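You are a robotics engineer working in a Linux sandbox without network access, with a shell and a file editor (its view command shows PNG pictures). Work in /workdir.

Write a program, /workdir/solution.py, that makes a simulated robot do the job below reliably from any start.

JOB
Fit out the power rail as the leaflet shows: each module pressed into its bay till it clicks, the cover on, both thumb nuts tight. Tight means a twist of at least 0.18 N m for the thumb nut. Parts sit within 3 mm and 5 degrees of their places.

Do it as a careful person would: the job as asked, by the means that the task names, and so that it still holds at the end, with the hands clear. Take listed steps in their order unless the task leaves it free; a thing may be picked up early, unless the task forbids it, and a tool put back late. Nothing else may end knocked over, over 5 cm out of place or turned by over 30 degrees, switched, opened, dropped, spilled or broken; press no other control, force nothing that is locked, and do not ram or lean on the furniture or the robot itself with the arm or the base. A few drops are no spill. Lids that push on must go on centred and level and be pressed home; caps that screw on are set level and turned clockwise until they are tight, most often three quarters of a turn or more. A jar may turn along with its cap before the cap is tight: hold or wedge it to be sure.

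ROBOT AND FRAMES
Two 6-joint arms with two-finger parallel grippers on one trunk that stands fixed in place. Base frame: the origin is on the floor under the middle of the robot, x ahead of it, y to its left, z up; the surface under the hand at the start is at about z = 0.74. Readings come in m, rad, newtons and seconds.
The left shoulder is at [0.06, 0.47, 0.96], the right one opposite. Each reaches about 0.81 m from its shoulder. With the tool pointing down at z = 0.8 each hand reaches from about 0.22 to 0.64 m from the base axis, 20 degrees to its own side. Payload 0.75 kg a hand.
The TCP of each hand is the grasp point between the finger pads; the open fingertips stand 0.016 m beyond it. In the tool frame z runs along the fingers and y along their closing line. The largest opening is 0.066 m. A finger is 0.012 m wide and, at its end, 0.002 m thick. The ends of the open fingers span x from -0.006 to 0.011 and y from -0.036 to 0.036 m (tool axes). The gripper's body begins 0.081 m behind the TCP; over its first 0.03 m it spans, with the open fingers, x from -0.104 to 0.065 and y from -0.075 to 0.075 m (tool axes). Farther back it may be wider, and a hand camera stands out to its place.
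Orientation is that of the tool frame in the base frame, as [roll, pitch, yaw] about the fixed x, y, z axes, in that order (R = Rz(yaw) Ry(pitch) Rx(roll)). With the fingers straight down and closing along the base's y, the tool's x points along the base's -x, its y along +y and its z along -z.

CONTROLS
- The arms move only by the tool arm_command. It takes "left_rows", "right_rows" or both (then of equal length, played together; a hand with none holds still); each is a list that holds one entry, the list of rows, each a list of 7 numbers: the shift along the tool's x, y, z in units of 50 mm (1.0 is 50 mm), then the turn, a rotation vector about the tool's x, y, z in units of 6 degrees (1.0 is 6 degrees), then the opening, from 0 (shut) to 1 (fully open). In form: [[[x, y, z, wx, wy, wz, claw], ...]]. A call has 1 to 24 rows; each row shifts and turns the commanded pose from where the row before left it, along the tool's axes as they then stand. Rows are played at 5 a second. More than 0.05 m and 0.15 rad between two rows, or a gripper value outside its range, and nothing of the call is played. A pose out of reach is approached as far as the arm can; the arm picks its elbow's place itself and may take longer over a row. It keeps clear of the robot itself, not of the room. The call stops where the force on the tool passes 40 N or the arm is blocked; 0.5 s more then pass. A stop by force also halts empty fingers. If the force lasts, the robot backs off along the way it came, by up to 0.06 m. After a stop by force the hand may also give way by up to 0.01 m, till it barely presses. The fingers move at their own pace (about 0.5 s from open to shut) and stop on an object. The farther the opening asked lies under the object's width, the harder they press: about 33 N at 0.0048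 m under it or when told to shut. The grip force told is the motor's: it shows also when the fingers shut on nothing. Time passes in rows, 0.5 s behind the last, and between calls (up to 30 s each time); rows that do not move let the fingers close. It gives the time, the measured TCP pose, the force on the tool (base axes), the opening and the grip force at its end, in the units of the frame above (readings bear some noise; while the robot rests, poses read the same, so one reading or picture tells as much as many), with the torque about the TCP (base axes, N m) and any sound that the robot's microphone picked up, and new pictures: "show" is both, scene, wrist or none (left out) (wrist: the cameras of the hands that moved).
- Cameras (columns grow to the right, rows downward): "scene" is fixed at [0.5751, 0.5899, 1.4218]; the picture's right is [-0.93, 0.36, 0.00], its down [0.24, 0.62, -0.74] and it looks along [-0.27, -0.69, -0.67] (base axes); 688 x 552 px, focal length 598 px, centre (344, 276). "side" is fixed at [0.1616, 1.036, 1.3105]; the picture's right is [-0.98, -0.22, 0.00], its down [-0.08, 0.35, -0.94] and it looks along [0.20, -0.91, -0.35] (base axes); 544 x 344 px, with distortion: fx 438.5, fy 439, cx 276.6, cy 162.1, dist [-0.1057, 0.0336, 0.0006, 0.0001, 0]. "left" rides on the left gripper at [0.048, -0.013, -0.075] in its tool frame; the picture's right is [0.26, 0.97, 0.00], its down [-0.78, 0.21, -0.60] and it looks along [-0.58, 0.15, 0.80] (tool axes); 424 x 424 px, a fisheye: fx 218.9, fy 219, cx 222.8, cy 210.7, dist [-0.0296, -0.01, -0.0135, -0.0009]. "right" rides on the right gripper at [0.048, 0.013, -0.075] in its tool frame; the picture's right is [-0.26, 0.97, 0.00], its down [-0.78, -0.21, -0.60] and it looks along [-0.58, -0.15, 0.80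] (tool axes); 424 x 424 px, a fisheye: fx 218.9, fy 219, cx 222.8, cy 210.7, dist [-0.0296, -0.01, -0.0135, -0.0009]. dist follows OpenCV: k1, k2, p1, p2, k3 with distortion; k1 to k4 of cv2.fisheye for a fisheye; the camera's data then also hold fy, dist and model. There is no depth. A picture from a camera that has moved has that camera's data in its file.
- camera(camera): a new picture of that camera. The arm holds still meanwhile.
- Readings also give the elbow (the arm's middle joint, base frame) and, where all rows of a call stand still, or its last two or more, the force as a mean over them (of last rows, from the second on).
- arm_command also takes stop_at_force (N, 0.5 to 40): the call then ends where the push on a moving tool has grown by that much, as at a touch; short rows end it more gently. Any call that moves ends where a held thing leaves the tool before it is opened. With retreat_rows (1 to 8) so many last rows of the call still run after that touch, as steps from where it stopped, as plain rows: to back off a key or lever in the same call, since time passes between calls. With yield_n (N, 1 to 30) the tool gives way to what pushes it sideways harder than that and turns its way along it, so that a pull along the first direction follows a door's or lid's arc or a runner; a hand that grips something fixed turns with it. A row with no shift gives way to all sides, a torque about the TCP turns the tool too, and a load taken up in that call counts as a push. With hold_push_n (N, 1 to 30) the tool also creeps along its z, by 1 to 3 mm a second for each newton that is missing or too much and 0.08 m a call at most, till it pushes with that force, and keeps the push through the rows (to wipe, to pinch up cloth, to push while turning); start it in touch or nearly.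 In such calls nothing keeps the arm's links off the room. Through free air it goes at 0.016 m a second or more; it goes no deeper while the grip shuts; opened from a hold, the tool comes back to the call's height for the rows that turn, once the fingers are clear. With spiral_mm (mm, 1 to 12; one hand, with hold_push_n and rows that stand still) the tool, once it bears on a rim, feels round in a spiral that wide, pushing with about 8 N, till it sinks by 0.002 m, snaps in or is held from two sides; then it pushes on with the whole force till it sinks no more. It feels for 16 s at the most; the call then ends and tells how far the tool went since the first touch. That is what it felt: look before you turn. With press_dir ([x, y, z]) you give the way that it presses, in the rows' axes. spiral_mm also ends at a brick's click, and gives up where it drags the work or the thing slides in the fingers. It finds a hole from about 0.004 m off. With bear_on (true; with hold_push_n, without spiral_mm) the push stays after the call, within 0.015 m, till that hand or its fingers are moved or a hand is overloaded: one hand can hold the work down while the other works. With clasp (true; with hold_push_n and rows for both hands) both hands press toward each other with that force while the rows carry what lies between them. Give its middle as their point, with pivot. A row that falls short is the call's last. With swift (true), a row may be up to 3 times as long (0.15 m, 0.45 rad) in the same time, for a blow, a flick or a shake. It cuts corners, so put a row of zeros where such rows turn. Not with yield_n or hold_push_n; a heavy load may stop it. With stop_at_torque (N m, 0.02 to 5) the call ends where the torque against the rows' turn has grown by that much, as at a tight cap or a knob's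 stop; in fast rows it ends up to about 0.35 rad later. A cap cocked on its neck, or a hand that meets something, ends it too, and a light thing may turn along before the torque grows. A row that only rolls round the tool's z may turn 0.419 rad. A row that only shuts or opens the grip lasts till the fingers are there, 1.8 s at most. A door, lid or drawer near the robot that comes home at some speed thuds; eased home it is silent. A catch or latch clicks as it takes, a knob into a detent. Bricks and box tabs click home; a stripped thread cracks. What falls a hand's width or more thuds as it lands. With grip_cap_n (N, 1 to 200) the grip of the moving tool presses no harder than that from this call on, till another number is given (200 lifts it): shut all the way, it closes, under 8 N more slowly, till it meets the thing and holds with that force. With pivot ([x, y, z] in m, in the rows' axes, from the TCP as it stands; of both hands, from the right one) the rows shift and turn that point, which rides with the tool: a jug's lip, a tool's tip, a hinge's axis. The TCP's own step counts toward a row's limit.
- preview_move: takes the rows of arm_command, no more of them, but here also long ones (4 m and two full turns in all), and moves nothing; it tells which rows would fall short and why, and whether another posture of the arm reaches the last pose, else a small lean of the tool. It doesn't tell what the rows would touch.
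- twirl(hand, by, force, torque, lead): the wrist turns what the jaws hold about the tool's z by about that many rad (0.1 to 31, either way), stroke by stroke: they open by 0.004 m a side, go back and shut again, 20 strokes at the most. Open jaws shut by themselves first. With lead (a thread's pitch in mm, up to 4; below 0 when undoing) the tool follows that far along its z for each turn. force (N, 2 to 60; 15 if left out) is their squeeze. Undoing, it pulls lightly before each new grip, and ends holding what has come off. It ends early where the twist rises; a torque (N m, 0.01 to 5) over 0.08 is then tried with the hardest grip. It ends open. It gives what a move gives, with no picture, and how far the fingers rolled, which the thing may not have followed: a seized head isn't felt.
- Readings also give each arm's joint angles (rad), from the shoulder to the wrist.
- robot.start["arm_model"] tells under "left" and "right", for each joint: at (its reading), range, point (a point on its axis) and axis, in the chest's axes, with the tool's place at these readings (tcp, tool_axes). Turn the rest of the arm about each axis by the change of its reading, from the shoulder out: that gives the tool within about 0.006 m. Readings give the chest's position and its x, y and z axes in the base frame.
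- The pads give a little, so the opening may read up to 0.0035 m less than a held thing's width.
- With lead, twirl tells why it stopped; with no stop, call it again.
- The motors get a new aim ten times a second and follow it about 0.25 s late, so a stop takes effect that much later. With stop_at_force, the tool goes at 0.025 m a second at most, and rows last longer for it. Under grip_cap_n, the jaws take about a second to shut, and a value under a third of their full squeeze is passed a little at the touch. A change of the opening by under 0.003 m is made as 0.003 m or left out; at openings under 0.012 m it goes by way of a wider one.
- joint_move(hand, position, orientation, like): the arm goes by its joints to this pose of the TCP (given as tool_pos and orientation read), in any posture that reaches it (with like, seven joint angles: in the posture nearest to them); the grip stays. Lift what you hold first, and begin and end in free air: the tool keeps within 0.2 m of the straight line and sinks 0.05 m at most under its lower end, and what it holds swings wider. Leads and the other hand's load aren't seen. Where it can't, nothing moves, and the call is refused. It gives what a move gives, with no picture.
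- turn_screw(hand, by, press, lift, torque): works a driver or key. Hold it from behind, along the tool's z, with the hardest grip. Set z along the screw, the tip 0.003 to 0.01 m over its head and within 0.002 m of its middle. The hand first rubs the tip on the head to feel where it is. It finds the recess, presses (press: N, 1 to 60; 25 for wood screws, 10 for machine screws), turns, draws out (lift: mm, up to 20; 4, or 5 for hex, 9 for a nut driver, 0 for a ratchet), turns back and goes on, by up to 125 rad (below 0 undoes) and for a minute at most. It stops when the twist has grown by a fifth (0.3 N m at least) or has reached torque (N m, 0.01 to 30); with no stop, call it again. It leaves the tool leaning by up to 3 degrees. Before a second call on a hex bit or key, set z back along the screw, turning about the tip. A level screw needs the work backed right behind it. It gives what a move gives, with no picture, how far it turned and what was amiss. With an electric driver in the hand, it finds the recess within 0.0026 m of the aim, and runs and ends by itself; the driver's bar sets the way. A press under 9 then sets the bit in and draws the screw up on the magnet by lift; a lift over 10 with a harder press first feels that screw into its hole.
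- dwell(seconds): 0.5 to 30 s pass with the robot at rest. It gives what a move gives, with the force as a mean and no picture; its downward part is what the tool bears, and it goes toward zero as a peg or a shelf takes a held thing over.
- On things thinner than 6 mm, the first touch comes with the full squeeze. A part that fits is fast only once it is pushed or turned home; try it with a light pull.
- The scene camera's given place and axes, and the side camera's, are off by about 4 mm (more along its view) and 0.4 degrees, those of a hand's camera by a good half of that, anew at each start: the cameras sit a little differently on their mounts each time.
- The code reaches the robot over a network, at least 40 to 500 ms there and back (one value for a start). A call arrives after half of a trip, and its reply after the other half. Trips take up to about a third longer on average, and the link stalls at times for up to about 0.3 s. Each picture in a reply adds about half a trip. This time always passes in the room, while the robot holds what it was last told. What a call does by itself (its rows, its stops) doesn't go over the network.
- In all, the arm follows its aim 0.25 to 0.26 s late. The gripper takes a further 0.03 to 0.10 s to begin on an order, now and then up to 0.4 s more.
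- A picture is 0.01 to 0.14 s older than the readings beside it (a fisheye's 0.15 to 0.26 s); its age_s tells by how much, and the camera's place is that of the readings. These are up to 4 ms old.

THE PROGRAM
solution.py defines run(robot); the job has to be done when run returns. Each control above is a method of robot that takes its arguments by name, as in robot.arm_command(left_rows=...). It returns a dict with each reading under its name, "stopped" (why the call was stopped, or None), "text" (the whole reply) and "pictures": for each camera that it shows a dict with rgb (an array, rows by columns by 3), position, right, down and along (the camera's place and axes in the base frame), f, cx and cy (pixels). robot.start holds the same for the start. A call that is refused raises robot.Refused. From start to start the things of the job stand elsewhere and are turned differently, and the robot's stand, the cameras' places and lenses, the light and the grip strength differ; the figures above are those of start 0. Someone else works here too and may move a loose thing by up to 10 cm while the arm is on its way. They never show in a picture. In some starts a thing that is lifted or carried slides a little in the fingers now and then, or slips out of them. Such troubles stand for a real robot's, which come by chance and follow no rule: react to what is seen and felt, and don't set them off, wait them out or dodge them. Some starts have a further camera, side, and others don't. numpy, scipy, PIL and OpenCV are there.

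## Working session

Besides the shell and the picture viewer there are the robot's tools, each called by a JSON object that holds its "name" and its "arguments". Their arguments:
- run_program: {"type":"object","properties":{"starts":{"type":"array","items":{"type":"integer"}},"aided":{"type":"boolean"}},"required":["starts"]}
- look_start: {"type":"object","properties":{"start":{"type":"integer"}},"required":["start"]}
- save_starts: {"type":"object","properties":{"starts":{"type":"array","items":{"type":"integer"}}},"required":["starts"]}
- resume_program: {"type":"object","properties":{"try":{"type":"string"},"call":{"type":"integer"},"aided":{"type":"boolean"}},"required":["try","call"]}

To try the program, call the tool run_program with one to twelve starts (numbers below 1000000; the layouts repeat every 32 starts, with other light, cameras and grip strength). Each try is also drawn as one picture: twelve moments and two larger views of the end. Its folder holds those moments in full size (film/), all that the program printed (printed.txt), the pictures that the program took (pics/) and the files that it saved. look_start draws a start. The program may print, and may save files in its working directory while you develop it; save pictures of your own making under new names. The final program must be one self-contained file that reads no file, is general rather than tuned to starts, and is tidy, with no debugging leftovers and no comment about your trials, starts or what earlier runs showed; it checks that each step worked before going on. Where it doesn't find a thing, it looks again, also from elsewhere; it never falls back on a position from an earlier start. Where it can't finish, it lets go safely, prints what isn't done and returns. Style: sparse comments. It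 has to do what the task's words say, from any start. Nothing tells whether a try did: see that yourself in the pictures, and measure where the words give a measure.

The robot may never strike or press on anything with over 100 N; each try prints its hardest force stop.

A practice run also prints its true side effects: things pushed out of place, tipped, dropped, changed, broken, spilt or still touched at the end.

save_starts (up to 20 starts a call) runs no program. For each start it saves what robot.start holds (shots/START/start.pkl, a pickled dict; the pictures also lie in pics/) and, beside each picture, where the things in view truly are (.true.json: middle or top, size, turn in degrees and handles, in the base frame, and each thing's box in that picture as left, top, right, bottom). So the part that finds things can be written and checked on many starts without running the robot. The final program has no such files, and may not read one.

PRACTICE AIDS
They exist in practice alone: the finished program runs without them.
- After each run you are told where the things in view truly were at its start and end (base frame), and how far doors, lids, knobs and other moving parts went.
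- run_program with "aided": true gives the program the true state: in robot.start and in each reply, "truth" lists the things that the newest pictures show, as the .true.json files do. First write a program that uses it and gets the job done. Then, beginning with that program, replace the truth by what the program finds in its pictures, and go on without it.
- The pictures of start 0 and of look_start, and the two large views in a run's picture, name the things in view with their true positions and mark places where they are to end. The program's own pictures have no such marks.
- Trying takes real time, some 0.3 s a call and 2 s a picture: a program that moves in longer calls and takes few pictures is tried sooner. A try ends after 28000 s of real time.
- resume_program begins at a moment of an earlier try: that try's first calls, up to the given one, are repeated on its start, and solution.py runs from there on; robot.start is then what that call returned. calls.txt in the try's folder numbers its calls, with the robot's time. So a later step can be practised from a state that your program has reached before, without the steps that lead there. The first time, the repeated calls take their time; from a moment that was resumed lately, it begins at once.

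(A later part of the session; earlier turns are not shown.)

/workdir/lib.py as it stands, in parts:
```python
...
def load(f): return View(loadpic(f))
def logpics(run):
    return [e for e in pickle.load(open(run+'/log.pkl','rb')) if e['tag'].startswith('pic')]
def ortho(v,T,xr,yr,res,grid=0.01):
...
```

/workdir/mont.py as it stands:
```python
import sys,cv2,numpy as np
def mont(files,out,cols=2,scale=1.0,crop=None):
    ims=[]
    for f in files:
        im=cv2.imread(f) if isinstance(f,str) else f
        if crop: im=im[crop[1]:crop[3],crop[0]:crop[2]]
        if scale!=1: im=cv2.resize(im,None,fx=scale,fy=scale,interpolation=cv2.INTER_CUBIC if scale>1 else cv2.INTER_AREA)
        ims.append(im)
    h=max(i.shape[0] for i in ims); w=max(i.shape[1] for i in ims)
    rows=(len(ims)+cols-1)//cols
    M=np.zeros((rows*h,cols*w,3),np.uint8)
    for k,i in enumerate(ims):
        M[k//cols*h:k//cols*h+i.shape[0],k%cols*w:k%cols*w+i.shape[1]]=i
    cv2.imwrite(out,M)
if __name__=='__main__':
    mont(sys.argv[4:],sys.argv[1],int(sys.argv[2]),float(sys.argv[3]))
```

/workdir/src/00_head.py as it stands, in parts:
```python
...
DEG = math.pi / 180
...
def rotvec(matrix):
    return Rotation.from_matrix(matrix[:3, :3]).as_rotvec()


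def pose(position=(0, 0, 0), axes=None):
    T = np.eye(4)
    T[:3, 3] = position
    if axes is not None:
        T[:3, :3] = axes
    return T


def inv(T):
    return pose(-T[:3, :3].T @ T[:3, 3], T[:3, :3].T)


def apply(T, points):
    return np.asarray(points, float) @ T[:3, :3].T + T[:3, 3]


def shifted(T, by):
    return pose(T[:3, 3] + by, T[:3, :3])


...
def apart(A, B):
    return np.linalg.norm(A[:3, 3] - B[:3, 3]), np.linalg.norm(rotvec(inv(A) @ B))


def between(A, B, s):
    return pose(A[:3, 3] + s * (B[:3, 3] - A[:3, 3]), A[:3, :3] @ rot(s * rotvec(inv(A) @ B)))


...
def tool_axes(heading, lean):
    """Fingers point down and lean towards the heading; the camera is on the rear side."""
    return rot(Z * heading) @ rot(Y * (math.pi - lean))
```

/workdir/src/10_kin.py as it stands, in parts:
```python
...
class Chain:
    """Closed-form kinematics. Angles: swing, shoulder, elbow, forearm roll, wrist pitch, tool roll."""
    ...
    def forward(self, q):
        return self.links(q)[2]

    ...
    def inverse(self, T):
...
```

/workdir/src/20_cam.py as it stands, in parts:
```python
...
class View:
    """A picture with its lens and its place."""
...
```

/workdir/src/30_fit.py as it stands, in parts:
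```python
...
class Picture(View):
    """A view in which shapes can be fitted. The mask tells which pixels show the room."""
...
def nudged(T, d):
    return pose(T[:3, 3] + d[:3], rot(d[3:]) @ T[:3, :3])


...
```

```bash
cd /workdir; cat > exp/e2.py <<'E'
import pickle
LOG=[]
np.set_printoptions(precision=1,suppress=True,linewidth=200)
def read(r,h): return pose(r[h+'_tool_pos'],Rotation.from_euler('xyz',r[h+'_orientation']).as_matrix())
class H:
    def __init__(s,robot,h):
        s.robot,s.h=robot,h; s.cmd=read(robot.start,h); s.claw=1.0; s.r=robot.start; s.c=Chain(robot.start,h)
        s.lag=np.array([[-3,-5,-14,-8,0,-6],[3,30,2,8,10,6]])*1e-3
    @property
    def T(s): return read(s.r,s.h)
    @property
    def q(s): return s.c.inverse(s.T)
    def play(s,poses,rest=0,**kw):
        rows=[];P=s.cmd
        for Q in poses:
            d,a=apart(P,Q); n=max(1,math.ceil(d/.04),math.ceil(a/.13)); A=P
            for i in range(1,n+1):
                B=between(A,Q,i/n); D=inv(P)@B; P=B
                rows.append([float(v) for v in [*(D[:3,3]/0.05),*(rotvec(D)/(6*DEG)),s.claw]])
        rows+=[[0,0,0,0,0,0,s.claw]]*rest
        q0=s.q
        for i in range(0,len(rows),24):
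            s.r=s.robot.arm_command(**{s.h+'_rows':[rows[i:i+24]]},**kw)
        s.cmd=P
        LOG.append(dict(tag='move',h=s.h,cmd=s.cmd,r=dict(s.r),q0=q0))
    def go(s,T,rest=2):
        qa=s.c.inverse(s.cmd); qb=s.c.inverse(T); n=max(1,math.ceil(np.abs(qa-qb).max()/.12)); ps=[]
        for i in range(1,n+1):
            P=s.c.forward(qa+(qb-qa)*i/n); P[2,3]=max(P[2,3],s.cmd[2,3]+(T[2,3]-s.cmd[2,3])*i/n); ps.append(P)
        s.play(ps,rest)
    def settle(s,T,n=6,rest=1):
        qt=s.c.inverse(T); errs=[]
        for k in range(n):
            q=s.q; d=qt-q; e=q-s.c.inverse(s.cmd)
            errs.append(np.round(np.linalg.norm(s.T[:3,3]-T[:3,3])*1e3,1))
            if errs[-1]<0.4 and apart(s.T,T)[1]<0.3*DEG: break
            tol=np.array([.4,.4,.7,2,1.5,3])*1e-3
            lag=np.where(d>tol,np.minimum(s.lag[0],e),np.where(d<-tol,np.maximum(s.lag[1],e),e))
            s.play([s.c.forward(qt-lag)],rest)
            e=s.q-s.c.inverse(s.cmd)
            s.lag[0]=np.where(d>tol,e,s.lag[0]); s.lag[1]=np.where(d<-tol,e,s.lag[1])
        print('settle',[float(e) for e in errs],'lag',s.lag[0]*1e3,s.lag[1]*1e3)
    def note(s,tag):
        r=s.r; M=s.T
        print(tag,'pos',M[:3,3]*1e3,'err',(M[:3,3]-s.cmd[:3,3])*1000,rotvec(M@inv(s.cmd))/DEG,'eq',(s.q-s.c.inverse(s.cmd))*1e3,'F',r[s.h+'_contact_force'],'T',r[s.h+'_torque'],r['stopped'] or '')
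    def pic(s,tag='',cam=None):
        r=s.robot.camera(camera=cam or s.h)
        LOG.append(dict(tag='pic '+tag,h=s.h,cmd=s.cmd,r=r,last=s.r))
        return r
def P_(p,hd,ln): return pose(p,tool_axes(hd*DEG,ln*DEG))
E
cat > exp/r2.py <<'E'
def run(robot):
    L,R=H(robot,'left'),H(robot,'right')
    rng=np.random.default_rng(0)
    R.go(P_([0.33,-0.33,0.98],0,0))
    T=P_([0.55,0.10,0.87],0,30); L.go(T); L.settle(T)
    for k in range(10):
        T=nudged(T,rng.normal(size=6)*[.001,.001,.001,.008,.008,.008]); L.settle(T)
    L.go(P_([0.45,0.45,0.86],0,0)); L.go(P_([0.45,0.45,0.80],0,0))
    for c in (1,.68,.4,0):
        L.claw=c; L.play([],4); L.pic(f'gap {c}')
    print(robot.preview_move(left_rows=[[[0,0,0,0,0,0,0],[-6,0,0,0,0,0,0]]])['text'])
    L.go(P_([0.55,0.43,0.80],0,30)); T=P_([0.55,0.43,0.77],0,30); L.go(T); L.note('above')
    for k in range(14):
        L.play([shifted(L.cmd,-Z*0.005)],2); L.note('down')
        if L.r['left_contact_force'][2]>28: break
    L.play([T],2); L.note('back')
    L.play([shifted(T,-Z*0.04)],0,stop_at_force=6); L.note('touch'); print(L.r['text'][:600])
    L.cmd=L.T; L.play([],3); L.note('rest')
    L.play([shifted(L.cmd,Z*0.03)],2); L.note('up30')
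    L.play([shifted(L.cmd,-Z*0.012)],2); L.note('down12')
    d=[float(v) for v in L.cmd[:3,:3].T@-Z]
    L.play([],15,hold_push_n=20,press_dir=d); L.note('hold'); print(L.r['text'][:600])
    L.play([],3); L.note('rest')
    L.play([shifted(L.cmd,Z*0.03)],2); L.note('up30')
    L.claw=1
    L.play([shifted(L.cmd,Z*0.12)],2); L.note('up120')
    L.go(P_([0.35,0.35,0.98],0,0))
    R.go(P_([0.36,-0.25,0.84],0,0)); R.go(P_([0.36,-0.25,0.82],0,0))
    for c in (1,.68,.4,0):
        R.claw=c; R.play([],4); R.pic(f'gap {c}')
    R.claw=1
    R.go(P_([0.36,-0.25,0.95],0,0))
    for hd in (0,90,180):
        R.go(P_([0.40,-0.15,0.87],hd-20,0)); R.pic('shape','scene'); R.pic('shape','side')
    R.go(P_([0.33,-0.33,0.98],0,0))
    pickle.dump(LOG,open('log.pkl','wb'))
E
cat src/00_head.py src/10_kin.py src/20_cam.py src/30_fit.py exp/e2.py exp/r2.py > solution.py
```

```text
(no output)
```

{"name": "run_program", "arguments": {"starts": [6]}}

```text
start 6: the program ran to its end; ended at 157 s after 124 calls; force stops 4, the hardest at 45 N; side effects: none; picture: runs/005_start6/film.png
truly, at the start (base frame, m): rail cover middle [0.435, 0.015, 0.766], turned -90.0 degrees; red switch module middle [0.401, -0.196, 0.773], turned 166.0 degrees; white mains module middle [0.434, 0.264, 0.773], turned -163.0 degrees; white mains module middle [0.478, -0.267, 0.773], turned -70.0 degrees; blue charging module middle [0.553, 0.301, 0.773], turned -128.0 degrees; thumb nut middle [0.438, 0.205, 0.758], turned 90.0 degrees; thumb nut middle [0.559, -0.253, 0.758], turned -169.0 degrees; power rail board middle [0.493, 0.015, 0.751], turned -90.0 degrees; power rail middle [0.553, 0.015, 0.781], turned -90.0 degrees; filler cap middle [0.408, -0.392, 0.748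], turned 90.0 degrees; gauge cap middle [0.483, -0.392, 0.766], turned 90.0 degrees; purple cutting middle [0.394, -0.472, 0.794], turned 170.0 degrees; green cutting middle [0.46, -0.472, 0.794], turned 90.0 degrees
truly, at the end (base frame, m): rail cover middle [0.435, 0.015, 0.766], turned -90.0 degrees; red switch module middle [0.401, -0.196, 0.773], turned 166.0 degrees; white mains module middle [0.434, 0.264, 0.773], turned -163.0 degrees; white mains module middle [0.478, -0.267, 0.773], turned -70.0 degrees; blue charging module middle [0.553, 0.301, 0.773], turned -128.0 degrees; thumb nut middle [0.438, 0.205, 0.758], turned 90.0 degrees; thumb nut middle [0.559, -0.253, 0.758], turned -169.0 degrees; purple cutting middle [0.394, -0.472, 0.794], turned 170.0 degrees; filler cap middle [0.408, -0.392, 0.748], turned 90.0 degrees; gauge cap middle [0.483, -0.392, 0.766], turned 90.0 degrees; green cutting middle [0.46, -0.472, 0.794], turned 90.0 degrees; purple cutting middle [0.526, -0.472, 0.794], turned -110.0 degrees; cutting block middle [0.493, -0.472, 0.75], turned -90.0 degrees; green cutting middle [0.592, -0.472, 0.794], turned -30.0 degrees; power rail board middle [0.493, 0.015, 0.751], turned -90.0 degrees; plant dome middle [0.583, -0.592, 0.786], turned 90.0 degrees
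 [-1.2, 0.5, 1.9] T [0.06, 0.14, 0.08] 
clock: 109.7
left_tool_pos: [0.5609, 0.4265, 0.795]
left_orientation: [-3.131, 0.6, -3.119]
left_contact_force: [-1.2, 0.5, 1.9]
left_torque: [0.06, 0.14, 0.08]
left_finger_gap: 0.0
left_grip_force: 0.0
left_joint angles: [0.113, 0.517, 0.0, 1.937, -0.616, 0.113, 0.724]
left_elbow: [0.2591, 0.4482, 1.1919]
right_tool_pos: [0.3296, -0.3298, 0.9808]
right_orientation: [3.135, -0.004, 3.141]
right_contact_force: [1.1, -0.1, -0.6]
right_torque: [-0.01, 0.01, 0.02]
right_finger_gap: 0.0661
right_grip_force: 0.0
right_joint angles: [0.475, -0.143, 0.0, 2.0, 0.007, 1.285, 0.473]
right_elbow: [0.0738,
rest pos [560.9 426.5 794.5] err [ 0.   0.  -0.5] [-0.   0.  -0.1] eq [ 0.6  1.2  0.1 -2.9 -2.   4.9] F [-0.8, 0.3, 2.2] T [0.07, 0.15, 0.08] 
up30 pos [554.6 426.2 805.2] err [ -6.3  -0.3 -19.8] [-0.   1.9 -0.1] eq [ -0.1  37.7   6.6  -4.6 -11.6   3. ] F [1.5, 0.2, -3.2] T [-0.06, -0.16, -0.08] 
down12 pos [558.7 426.2 807.8] err [-2.2 -0.3 -5.2] [ 0.1  0.7 -0.1] eq [-0.9  9.2  1.4 -7.3  1.1  8.1] F [-2.8, 0.0, 2.2] T [0.03, 0.16, 0.07] 
hold pos [563.2 425.8 758.7] err [  2.3  -0.7 -54.3] [-0.5 -0.4  0.7] eq [   -1.4   146.    -11.1  1179.8   -85.8 -1200.7] F [-0.3, 0.4, 6.5] T [-0.13, -0.02, -0.14] stopped in row 13 (left hand): the force on the tool passed its limit at 45 N (the readings are from after the stop); the commanded pose is now the measured one
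clock: 116.6
left_tool_pos: [0.5632, 0.4258, 0.7587]
left_orientation: [-3.12, 0.607, -3.1]
left_contact_force: [-0.3, 0.4, 6.5]
left_mean force: [-5.48, 0.34, 5.34]
left_torque: [-0.13, -0.02, -0.14]
left_finger_gap: 0.0
left_grip_force: 0.1
left_joint angles: [0.113, 0.616, 0.0, 1.923, -1.607, 0.066, 1.733]
left_elbow: [0.2812, 0.4448, 1.17]
right_tool_pos: [0.3295, -0.3298, 0.9809]
right_orientation: [3.135, -0.002, 3.141]
right_contact_force: [0.4, 0.9, -0.4]
right_mean force: [0.27, 0.21, -0.06]
right_torque: [0.01, 0.0, -0.02]
right_finger_gap: 0.0661
right_grip_force: 0.0
right_joint an
rest pos [563.2 425.8 758.8] err [  2.3  -0.7 -54.2] [-0.6 -0.4  0.9] eq [   -1.6   145.7   -11.1  1176.9   -85.4 -1201.2] F [-2.3, 0.3, 2.4] T [-0.05, 0.03, -0.1] 
up30 pos [558.6 426.1 776.2] err [ -2.3  -0.4 -66.8] [-0.5  0.7  0.8] eq [  -1.3  161.2   12.   549.4 -141.5 -572.5] F [3.0, -0.2, -4.1] T [-0.09, -0.11, -0.09] 
up120 pos [557.6 426.4 892.6] err [ -3.3  -0.1 -70.4] [-0.5  1.2  0.9] eq [  -0.8  107.7   98.6   49.8 -183.6  -76.1] F [0.4, -0.7, -3.5] T [-0.03, -0.18, 0.0]
```

```bash
cd /workdir; grep -v '^left_\|^right_\|^chest\|^clock' runs/005_start6/printed.txt | cut -c1-330 | head -36; ls runs/005_start6/pics/*.png | xargs -n1 basename | tr '\n' ' '; grep -c . runs/005_start6/calls.txt
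```

```text
settle [3.5, 1.1, 2.9, 2.4, 1.0, 0.1] lag [ -2.   -6.5 -13.5  -3.9  -1.   -0.1] [ 3.5 30.7  4.7 -1.3  9.7  5.3]
settle [0.6, 2.1, 0.7, 1.9, 4.0, 2.0] lag [-1.3 -5.3 -1.4 -8.3  5.3  2.6] [ 2.8 33.5  1.5 -3.3  5.4  8.1]
settle [3.0, 2.1, 0.9, 0.3] lag [-0.7 -5.3 -8.9 -1.   0.8 -1.2] [ 3.1 38.3  1.5  9.   5.1  1.5]
settle [2.5, 1.0, 0.7, 0.9, 1.9, 1.0] lag [ -1.3  -8.4 -11.4  -7.2  -2.9  -1.2] [ 3.3 38.8  4.9  1.4 10.4  0.3]
settle [1.7, 0.3, 1.3, 0.6, 1.8, 0.9] lag [-1.4 -4.2 -6.6 -6.   3.5 -1.2] [ 3.6 37.8  0.6 -5.8  1.3  6.6]
settle [0.8, 0.8, 1.1, 0.5, 1.1, 1.6] lag [-3.4 -1.6 -8.5  1.9  5.7 -5.4] [ 1.6 38.3  0.6  1.5  9.8 -2.2]
settle [1.3, 0.8, 0.6, 1.6, 0.6, 1.9] lag [-3.4 -1.4 -6.1 -8.7  0.2  3.6] [ 4.1 37.5 -1.3 -2.1  9.   3.1]
settle [1.4, 0.9, 1.1, 0.6, 0.4, 1.3] lag [-2.6 -3.5 -6.7 -8.9  1.2  4.1] [ 2.7 38.4 -1.8 -2.2  4.2  7.6]
settle [2.2, 0.5, 0.5, 0.5, 0.7, 0.6] lag [ -2.2  -4.4  -6.7 -13.8   2.2  -4.6] [ 3.4 37.7 -0.4 -4.   8.9 13. ]
settle [3.0, 1.5, 1.5, 1.1, 1.4, 0.4] lag [ -2.3  -2.9 -18.4  -9.    3.3   1.3] [ 3.6 42.8 -0.9 -2.4 11.5  6.4]
settle [4.8, 0.8, 0.4, 0.6, 1.0, 1.0] lag [ -2.4  -5.6 -11.9  -4.4   3.2   1.4] [ 4.6 42.4  2.1 -3.8 10.3  6.4]
left hand would fall short: row 2 (row 2: joint 2 at its end (1 is at the shoulder); short by 0.09 m and 0.0 rad; no clear posture reaches the last pose from here)
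above pos [551.7 428.4 773.9] err [ 1.7 -1.6  3.9] [-0.7 -0.1  0.1] eq [  1.5  -7.   -5.4 -96.1   5.9  89.6] F [-1.0, -0.3, 2.6] T [0.06, 0.19, 0.01] 
down pos [551.1 428.6 768.7] err [ 1.1 -1.4  3.7] [-0.6 -0.   0.1] eq [  0.9  -7.7  -3.5 -90.    6.1  83.1] F [-0.4, -0.4, 2.8] T [0.08, 0.19, 0.05] 
down pos [551.  428.4 764.1] err [ 1.  -1.6  4.1] [-0.6 -0.1  0.2] eq [ -0.2  -9.1  -1.5 -79.5   4.1  71.8] F [-1.1, -0.1, 2.8] T [0.09, 0.2, 0.06] 
down pos [550.8 428.6 758.9] err [ 0.8 -1.4  3.9] [-0.6 -0.   0.1] eq [   0.8   -9.    -1.7 -110.5    4.8  103.7] F [-4.1, 1.4, 5.5] T [0.04, 0.19, 0.05] 
down pos [551.1 428.5 758.8] err [ 1.1 -1.5  8.8] [-0.5 -0.2  0.2] eq [  -0.5  -21.9    0.8 -129.8   12.3  122.3] F [-14.9, 1.3, 16.5] T [0.1, 0.46, 0.08] 
down pos [552.  428.5 758.4] err [ 2.  -1.5 13.4] [-0.4 -0.5  0.2] eq [  -1.5  -33.     2.3 -147.7   17.1  139.8] F [-23.8, 2.5, 26.8] T [0.15, 0.66, 0.08] 
down pos [553.  425.7 759. ] err [ 3.  -4.3 19. ] [-0.4 -0.9  0.1] eq [  -8.2  -46.3    4.4 -174.9   21.5  163.7] F [-0.6, 0.8, 6.8] T [-0.09, -0.15, -0.1] stopped in row 3 (left hand): the force on the tool passed its limit at 42 N (the readings are from after the stop); the commanded pose is now the measured one
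down pos [554.2 427.  759.4] err [ 4.2 -3.  24.4] [-0.4 -1.2  0.1] eq [  -5.1  -59.5    6.9 -250.1   23.7  242.8] F [-2.5, -0.3, 3.3] T [0.1, 0.18, 0.08] 
down pos [555.1 427.4 758.7] err [ 5.1 -2.6 28.7] [-0.3 -1.5  0.2] eq [  -4.8  -70.2    9.4 -314.6   25.4  307.2] F [-13.3, -0.9, 15.2] T [0.13, 0.38, 0.1] 
down pos [556.1 427.2 758.5] err [ 6.1 -2.8 33.5] [-0.3 -1.8  0.3] eq [  -6.1  -81.9   11.5 -402.9   27.9  394.1] F [-20.5, 0.3, 22.1] T [0.13, 0.49, 0.15] 
down pos [556.8 426.9 758.8] err [ 6.8 -3.1 38.8] [-0.2 -2.1  0.5] eq [  -8.7  -95.5   15.1 -494.9   31.7  481.8] F [-6.6, 0.4, 7.4] T [-0.05, 0.04, -0.07] stopped in row 3 (left hand): the force on the tool passed its limit at 41 N (the readings are from after the stop); the commanded pose is now the measured one
down pos [559.1 426.5 759.9] err [ 9.1 -3.5 44.9] [-0.3 -2.8  0.4] eq [  -8.2 -108.7   17.8 -594.8   24.   582.8] F [-1.1, -0.5, 2.4] T [0.11, 0.13, 0.1] 
down pos [559.6 426.7 758.8] err [ 9.6 -3.3 48.8] [-0.3 -3.1  0.4] eq [  -7.9 -119.3   23.5 -661.1   17.7  649.8] F [-10.0, -0.9, 11.8] T [0.16, 0.27, 0.15] 
down pos [561.  426.4 758.3] err [11.  -3.6 53.3] [-0.3 -3.5  0.7] eq [  -9.5 -129.7   26.1 -708.9   14.5  692.5] F [-19.9, 0.4, 20.9] T [0.22, 0.41, 0.18] 
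down pos [562.4 426.1 758.8] err [12.4 -3.9 58.8] [-0.5 -3.9  0.9] eq [ -10.1 -142.9   29.5 -770.1    9.1  749.5] F [-4.8, 1.1, 7.7] T [-0.07, 0.06, -0.1] stopped in row 3 (left hand): the force on the tool passed its limit at 40 N (the readings are from after the stop); the commanded pose is now the measured one
back pos [556.1 426.4 818.1] err [ 6.1 -3.6 48.1] [-0.4 -2.9  0.8] eq [ -10.6 -112.9    6.9  -50.3   56.8   30.9] F [5.1, -0.5, -4.2] T [0.0, -0.14, -0.03] 
touch pos [560.9 426.5 795. ] err [10.9 -3.5 65. ] [-0.5 -4.4  1. ] eq [ -10.5 -156.2   24.9 -335.3   50.2  314.2] F [-1.2, 0.5, 1.9] T [0.06, 0.14, 0.08] 
rest pos [560.9 426.5 794.5] err [ 0.   0.  -0.5] [-0.   0.  -0.1] eq [ 0.6  1.2  0.1 -2.9 -2.   4.9] F [-0.8, 0.3, 2.2] T [0.07, 0.15, 0.08] 
up30 pos [554.6 426.2 805.2] err [ -6.3  -0.3 -19.8] [-0.   1.9 -0.1] eq [ -0.1  37.7   6.6  -4.6 -11.6   3. ] F [1.5, 0.2, -3.2] T [-0.06, -0.16, -0.08] 
down12 pos [558.7 426.2 807.8] err [-2.2 -0.3 -5.2] [ 0.1  0.7 -0.1] eq [-0.9  9.2  1.4 -7.3  1.1  8.1] F [-2.8, 0.0, 2.2] T [0.03, 0.16, 0.07] 
hold pos [563.2 425.8 758.7] err [  2.3  -0.7 -54.3] [-0.5 -0.4  0.7] eq [   -1.4   146.    -11.1  1179.8   -85.8 -1200.7] F [-0.3, 0.4, 6.5] T [-0.13, -0.02, -0.14] stopped in row 13 (left hand): the force on the tool passed its limit at 45 N (the readings are from after the stop); the commanded pose is now the measured one
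rest pos [563.2 425.8 758.8] err [  2.3  -0.7 -54.2] [-0.6 -0.4  0.9] eq [   -1.6   145.7   -11.1  1176.9   -85.4 -1201.2] F [-2.3, 0.3, 2.4] T [-0.05, 0.03, -0.1] 
up30 pos [558.6 426.1 776.2] err [ -2.3  -0.4 -66.8] [-0.5  0.7  0.8] eq [  -1.3  161.2   12.   549.4 -141.5 -572.5] F [3.0, -0.2, -4.1] T [-0.09, -0.11, -0.09] 
up120 pos [557.6 426.4 892.6] err [ -3.3  -0.1 -70.4] [-0.5  1.2  0.9] eq [  -0.8  107.7   98.6   49.8 -183.6  -76.1] F [0.4, -0.7, -3.5] T [-0.03, -0.18, 0.0] 
000_left.png 000_right.png 000_scene.png 000_side.png 083_left.png 085_left.png 088_left.png 090_left.png 128_right.png 130_right.png 132_right.png 134_right.png 138_scene.png 139_side.png 141_scene.png 142_side.png 144_scene.png 145_side.png 124
```

```bash
cd /workdir
cat > an4.py <<'E'
from lib import *
np.set_printoptions(precision=1,suppress=True,linewidth=200,formatter={'float':lambda v:f'{v:5.1f}'})
def read(r,h): return pose(r[h+'_tool_pos'],Rotation.from_euler('xyz',r[h+'_orientation']).as_matrix())
LOG=pickle.load(open('runs/005_start6/log.pkl','rb')); st=pickle.load(open('shots/6/start.pkl','rb'))
c=Chain(st,'left'); q0=None
for e in LOG[1:34]:
    r=e['r'];q=c.inverse(read(r,'left')); qc=c.inverse(e['cmd']); qr=np.array(r['left_joint angles'])[c.JOINTS]*c.sign
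    if q0 is None: q0=qr
    print('cmd',(qc-q0)*1e3,'ik',(q-q0)*1e3,'rd',np.round((qr-q0)*1e3).astype(int))
E
python3 an4.py
```

```text
cmd [ -4.9   5.1   2.3  12.2 -14.7 -14.0] ik [ -0.5   1.4   0.3   2.4  -0.1  -3.7] rd [0 0 0 0 0 0]
cmd [ -9.3  10.1  16.3  22.0 -29.3 -24.3] ik [ -5.3   3.3   2.4  10.9 -14.7 -12.6] rd [ -5   4   2  11 -12 -11]
cmd [ -1.9  12.0  16.1  23.3 -29.3 -25.7] ik [ -3.7   4.4  14.6  21.1 -29.0 -21.1] rd [ -3   4  14  20 -30 -19]
cmd [ -8.9  12.7   0.3   4.2 -14.7  -8.0] ik [ -5.4   6.2   4.3   4.1 -16.3  -7.5] rd [ -5   5   3   4 -14  -7]
cmd [ -3.1 -24.9  -1.7  23.3 -13.1 -25.7] ik [ -5.1   5.8   3.0  19.4 -14.1 -20.4] rd [ -5   5   2  18 -12 -18]
cmd [ -2.9 -25.5  -2.4  12.3 -13.7 -14.6] ik [ -4.9   5.8   0.4  11.0 -11.8 -17.7] rd [ -5   5   2   9 -12 -16]
cmd [ -2.9 -26.2  16.1  13.5 -29.3 -10.9] ik [ -3.8   4.5   2.6   8.3 -19.5 -11.0] rd [ -3   5   0   6 -17  -7]
cmd [-10.0 -26.0  15.9  23.9 -13.4 -26.6] ik [ -7.5   4.8   5.9  22.3  -9.6 -24.9] rd [ -7   4   5  21  -9 -25]
cmd [ -4.4 -26.1  -2.3  19.9 -24.1 -21.2] ik [ -5.8   5.1  -0.7  12.4 -13.1 -15.3] rd [ -5   4   0  13 -14 -14]
cmd [ -8.9 -26.6  15.9  26.2 -25.4 -27.1] ik [ -6.1   3.7   1.2  17.9 -19.9 -19.0] rd [ -5   4   0  16 -17 -18]
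cmd [ -9.3  11.1  17.2  26.9 -18.2 -29.4] ik [ -6.5   3.6  15.8  25.6 -20.6 -29.1] rd [ -7   4  16  25 -19 -28]
cmd [ -9.3  12.2   0.9  20.0 -12.0 -21.5] ik [ -8.2   6.8   2.4  23.1  -6.7 -24.6] rd [ -9   7   2  21  -5 -21]
cmd [ -5.1 -25.7   0.9  15.6 -25.4 -18.2] ik [ -6.4   7.8  -0.8  12.3 -20.1 -15.6] rd [ -7   7   0  11 -19 -12]
cmd [ -1.0 -33.2  16.6  27.4 -38.7 -34.3] ik [ -1.6   5.4   8.0  26.4 -33.5 -32.8] rd [ -2   5   9  25 -33 -30]
cmd [ -5.1 -38.3  23.5  20.1 -38.4 -27.6] ik [ -2.0   0.9  14.6  23.7 -35.9 -28.8] rd [ -2   2  12  23 -33 -28]
cmd [ -5.4 -38.9  23.8  15.4 -35.8 -25.0] ik [ -3.8  -0.7  17.5  24.4 -35.0 -29.5] rd [ -3  -2  17  23 -33 -28]
cmd [ -7.9 -47.2  47.0  16.2 -57.6 -39.2] ik [ -4.6  -7.0  35.5  19.5 -49.2 -38.9] rd [ -5  -7  35  20 -47 -39]
cmd [ -8.1 -49.0  49.5  26.2 -60.9 -38.0] ik [ -5.7  -8.4  35.8  23.8 -49.8 -40.3] rd [ -5  -9  35  23 -47 -39]
cmd [ -4.1 -49.5  51.9  27.6 -63.6 -35.5] ik [ -5.8 -10.7  40.4  23.5 -53.2 -38.5] rd [ -5 -10  40  23 -51 -37]
cmd [ -3.2  -3.6  36.6  29.3 -62.9 -34.7] ik [ -4.4 -11.7  42.5  28.2 -65.4 -37.1] rd [ -5 -10  40  27 -61 -33]
cmd [ -3.6  -0.7  32.2  16.2 -50.0 -35.4] ik [ -4.2  -9.1  38.8  17.6 -52.9 -36.0] rd [ -3  -9  38  16 -51 -35]
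cmd [ -8.1  -0.5  31.5  27.6 -49.6 -37.2] ik [ -4.8  -7.5  36.4  20.4 -50.4 -37.2] rd [ -3  -9  36  18 -51 -32]
cmd [-10.2   1.9  31.0  46.7 -42.7 -45.8] ik [ -8.3  -3.0  30.4  43.0 -39.6 -41.6] rd [ -9  -3  31  42 -40 -42]
cmd [ -5.7 -45.3  47.3  38.1 -56.0 -49.6] ik [ -7.1  -5.2  33.6  32.4 -46.3 -43.0] rd [ -7  -7  35  32 -47 -42]
cmd [ -5.6 -46.5  49.7  45.3 -55.3 -52.1] ik [ -6.7  -7.9  40.7  39.2 -51.4 -45.9] rd [ -7  -9  40  37 -49 -42]
cmd [ -5.9  -1.6  31.0  45.5 -48.7 -51.7] ik [ -6.1  -5.8  31.6  37.6 -47.6 -44.5] rd [ -7  -7  31  37 -47 -44]
cmd [ -8.9 -45.1  44.9  47.5 -46.6 -52.7] ik [ -6.0  -5.5  33.0  40.2 -43.1 -45.0] rd [ -7  -5  33  40 -42 -46]
cmd [ -9.9 -46.1  47.7  46.8 -55.3 -53.2] ik [ -6.3  -8.3  41.1  41.7 -54.0 -47.2] rd [ -7  -9  40  40 -52 -46]
cmd [ -3.6  -3.1  48.1  45.9 -58.5 -58.2] ik [ -6.1  -6.6  40.0  42.1 -50.5 -50.1] rd [ -7  -7  40  40 -51 -49]
cmd [ -2.6 -45.1  49.5  44.6 -65.1 -59.8] ik [ -5.3  -7.3  41.7  43.9 -51.8 -58.6] rd [ -5  -7  40  42 -51 -56]
cmd [ -2.3 -45.2  49.2  41.5 -70.4 -50.5] ik [ -5.7  -7.6  41.0  43.4 -56.5 -54.8] rd [ -5  -9  40  40 -56 -51]
cmd [ -1.6 -44.9  49.7  38.9 -71.1 -47.3] ik [ -5.0  -8.1  40.5  40.3 -59.0 -52.7] rd [ -5  -9  40  40 -59 -51]
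cmd [ -1.6  -3.8  50.6  39.3 -60.6 -46.2] ik [ -3.5  -5.4  40.6  34.3 -54.9 -42.7] rd [ -3  -5  40  32 -52 -40]
```

```bash
cd /workdir; python3 mont.py v/a.png 4 1 runs/005_start6/pics/{083,085,088,090}_left.png runs/005_start6/pics/{128,130,132,134}_right.png; python3 - <<'E'
from geo import *
def read(r,h): return pose(r[h+'_tool_pos'],Rotation.from_euler('xyz',r[h+'_orientation']).as_matrix())
P=[e for e in logpics('runs/005_start6') if 'shape' in e['tag']]
ims=[]
for e,ax in ((P[0],0),(P[2],1),(P[4],0)):
    v=View(list(e['r']['pictures'].values())[0]); M=read(e['last'],'right'); print(v.T[:3,3],apply(inv(M),v.T[:3,3]))
    A=np.array([X,-Z,Y]).T if ax==0 else np.array([Y,-Z,-X]).T
    ims.append(ortho(v,M@pose(axes=A),(-.15,.15),(-.03,.27),.0006,.02))
for e,ax in ((P[1],0),(P[3],1),(P[5],0)):
    v=View(list(e['r']['pictures'].values())[0]); M=read(e['last'],'right'); print(v.T[:3,3],apply(inv(M),v.T[:3,3]))
    A=np.array([X,-Z,Y]).T if ax==0 else np.array([Y,-Z,-X]).T
    ims.append(ortho(v,M@pose(axes=A),(-.15,.15),(-.03,.27),.0006,.02))
mont([np.uint8(255*(i/255)**.6) for i in ims],'v/b.png',3)
E
```

```text
[ 0.4736 -0.4532  1.6008] [-0.1711 -0.259  -0.7275]
[ 0.4736 -0.4532  1.6008] [ 0.2586 -0.172  -0.7286]
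[ 0.4736 -0.4532  1.6008] [ 0.1726  0.2583 -0.7287]
[ 0.0082 -1.0113  1.2856] [ 0.0744 -0.9422 -0.4108]
[ 0.0082 -1.0113  1.2856] [ 0.9432  0.0738 -0.415 ]
[ 0.0082 -1.0113  1.2856] [-0.0739  0.943  -0.416 ]
```

View /workdir/v/a.png

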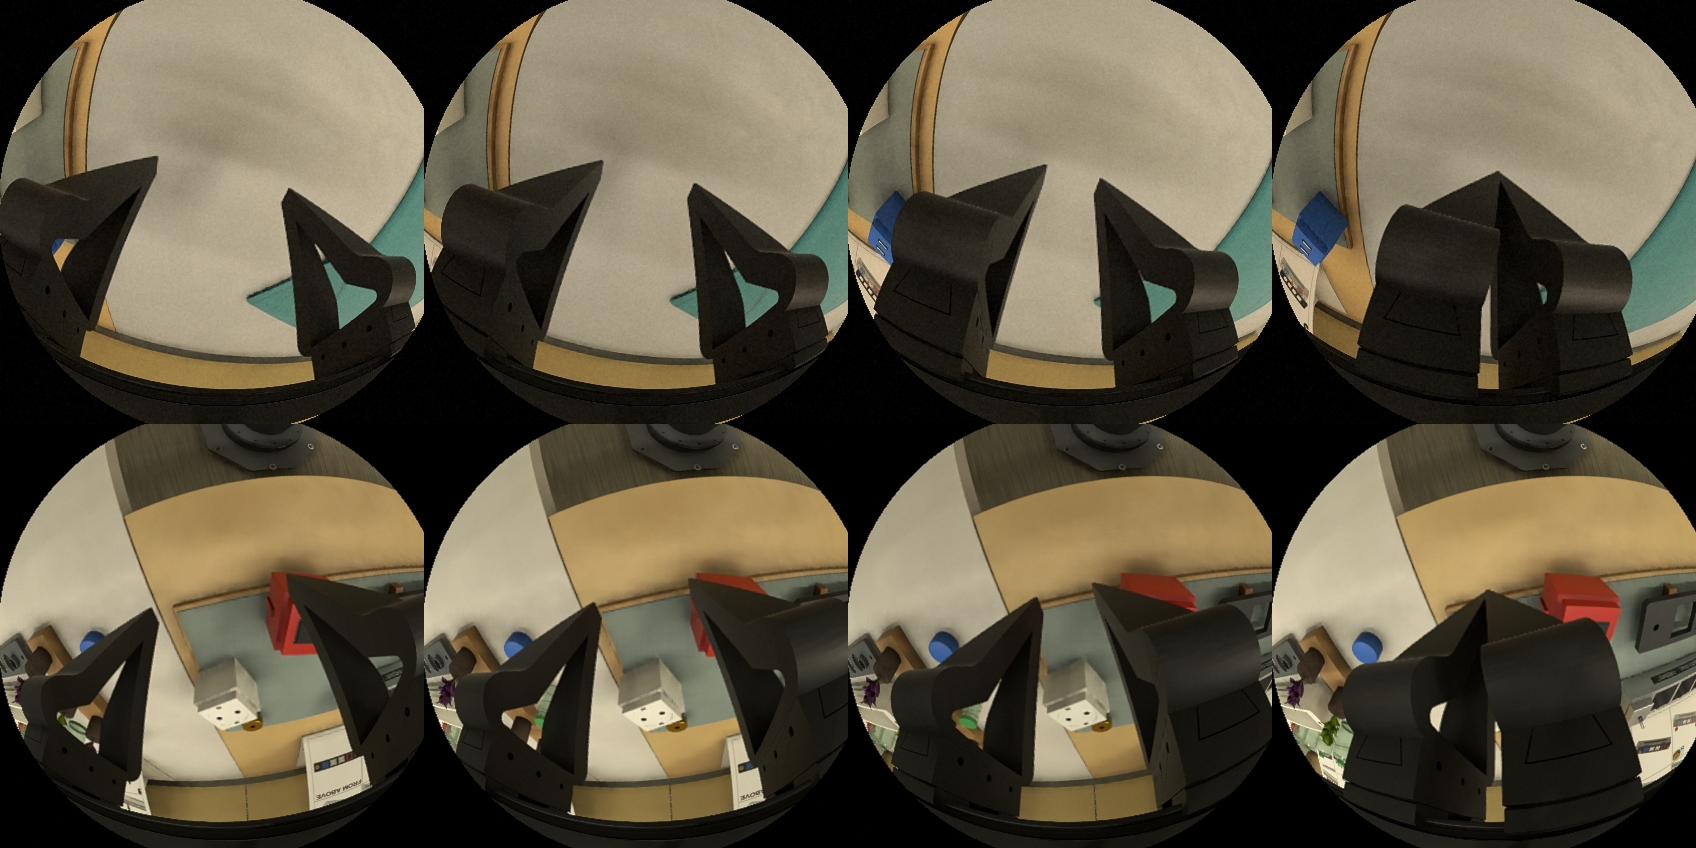

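View /workdir/v/b.png

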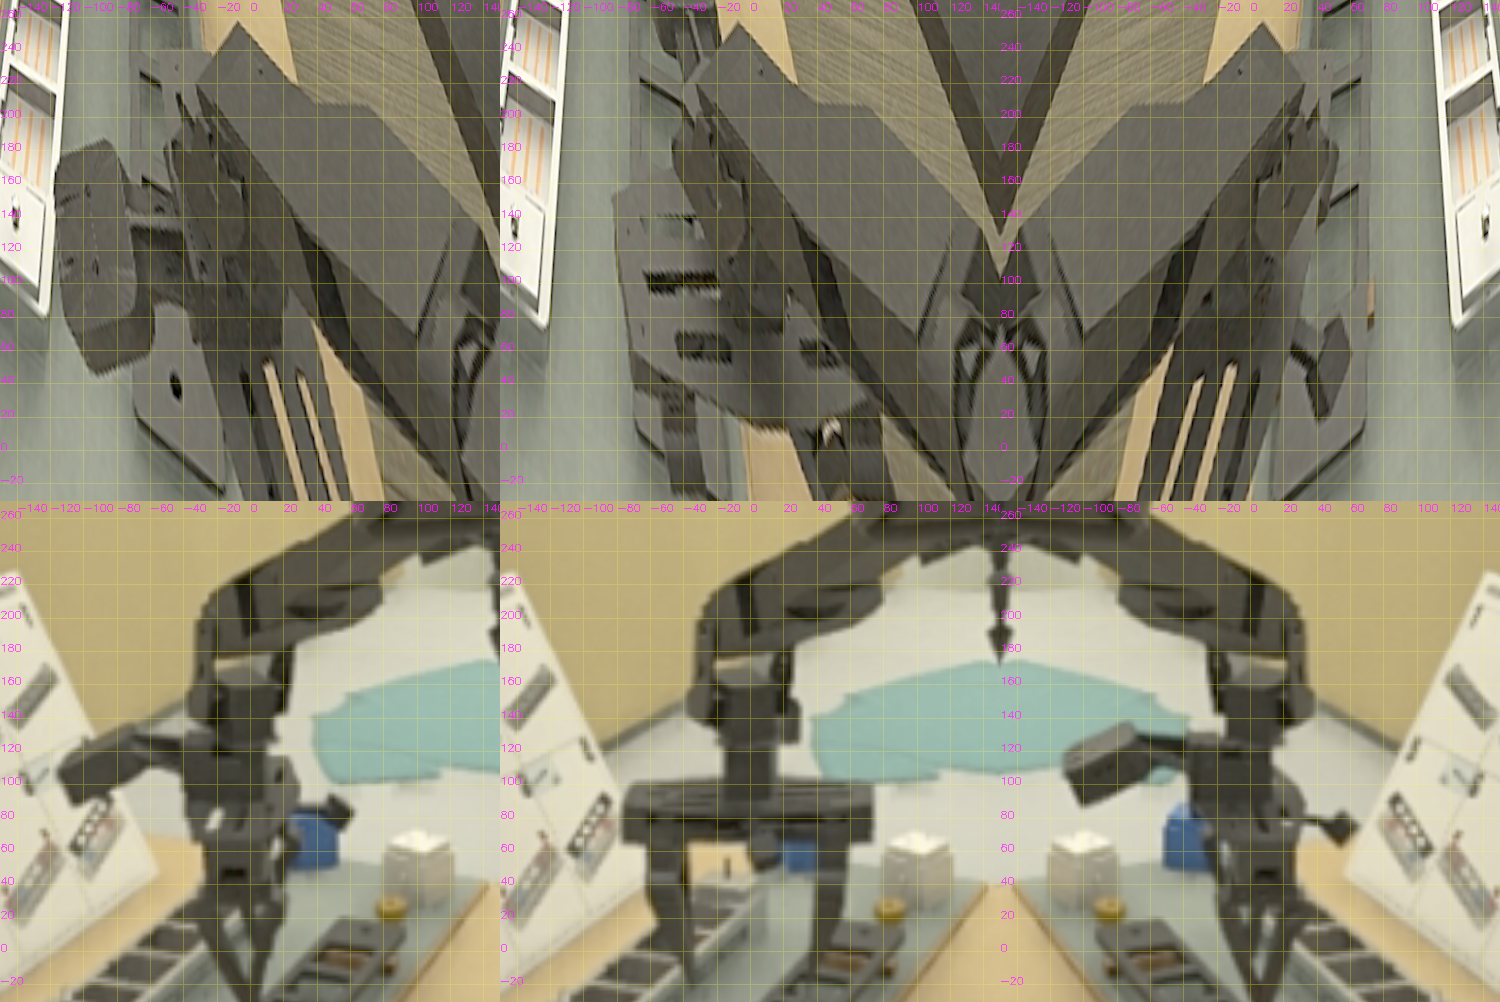

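```bash
cd /workdir
cat > an5.py <<'E'
from geo import *
def read(r,h): return pose(r[h+'_tool_pos'],Rotation.from_euler('xyz',r[h+'_orientation']).as_matrix())
D=[]
for e in logpics('runs/005_start6'):
    if 'gap' in e['tag']: D.append((Picture(e['r']['pictures'][e['h']]),read(e['last'],e['h']),e['last'][e['h']+'_finger_gap']*1000,e['h']))
for s in range(32):
    d=pickle.load(open(f'shots/{s}/start.pkl','rb'))
    for h in('left','right'): D.append((Picture(d['pictures'][h]),read(d,h),d[h+'_finger_gap']*1000,h))
def mounted(p,h):
    return p.T
if __name__=='__main__':
    ims=[]
    for i in(0,2):
        p,M,gap,h=D[i]; print(gap)
        for k in(-1,1):
            ims.append(ortho(p,M@pose([0,k*gap/2000,0],np.array([X,Z,-Y]).T),(-.035,.045),(-.08,.025),.0002,.01))
    mont([np.uint8(255*(i/255)**.5) for i in ims],'v/a.png',4)
E
python3 an5.py
```

```text
66.10000000000001
26.0
```

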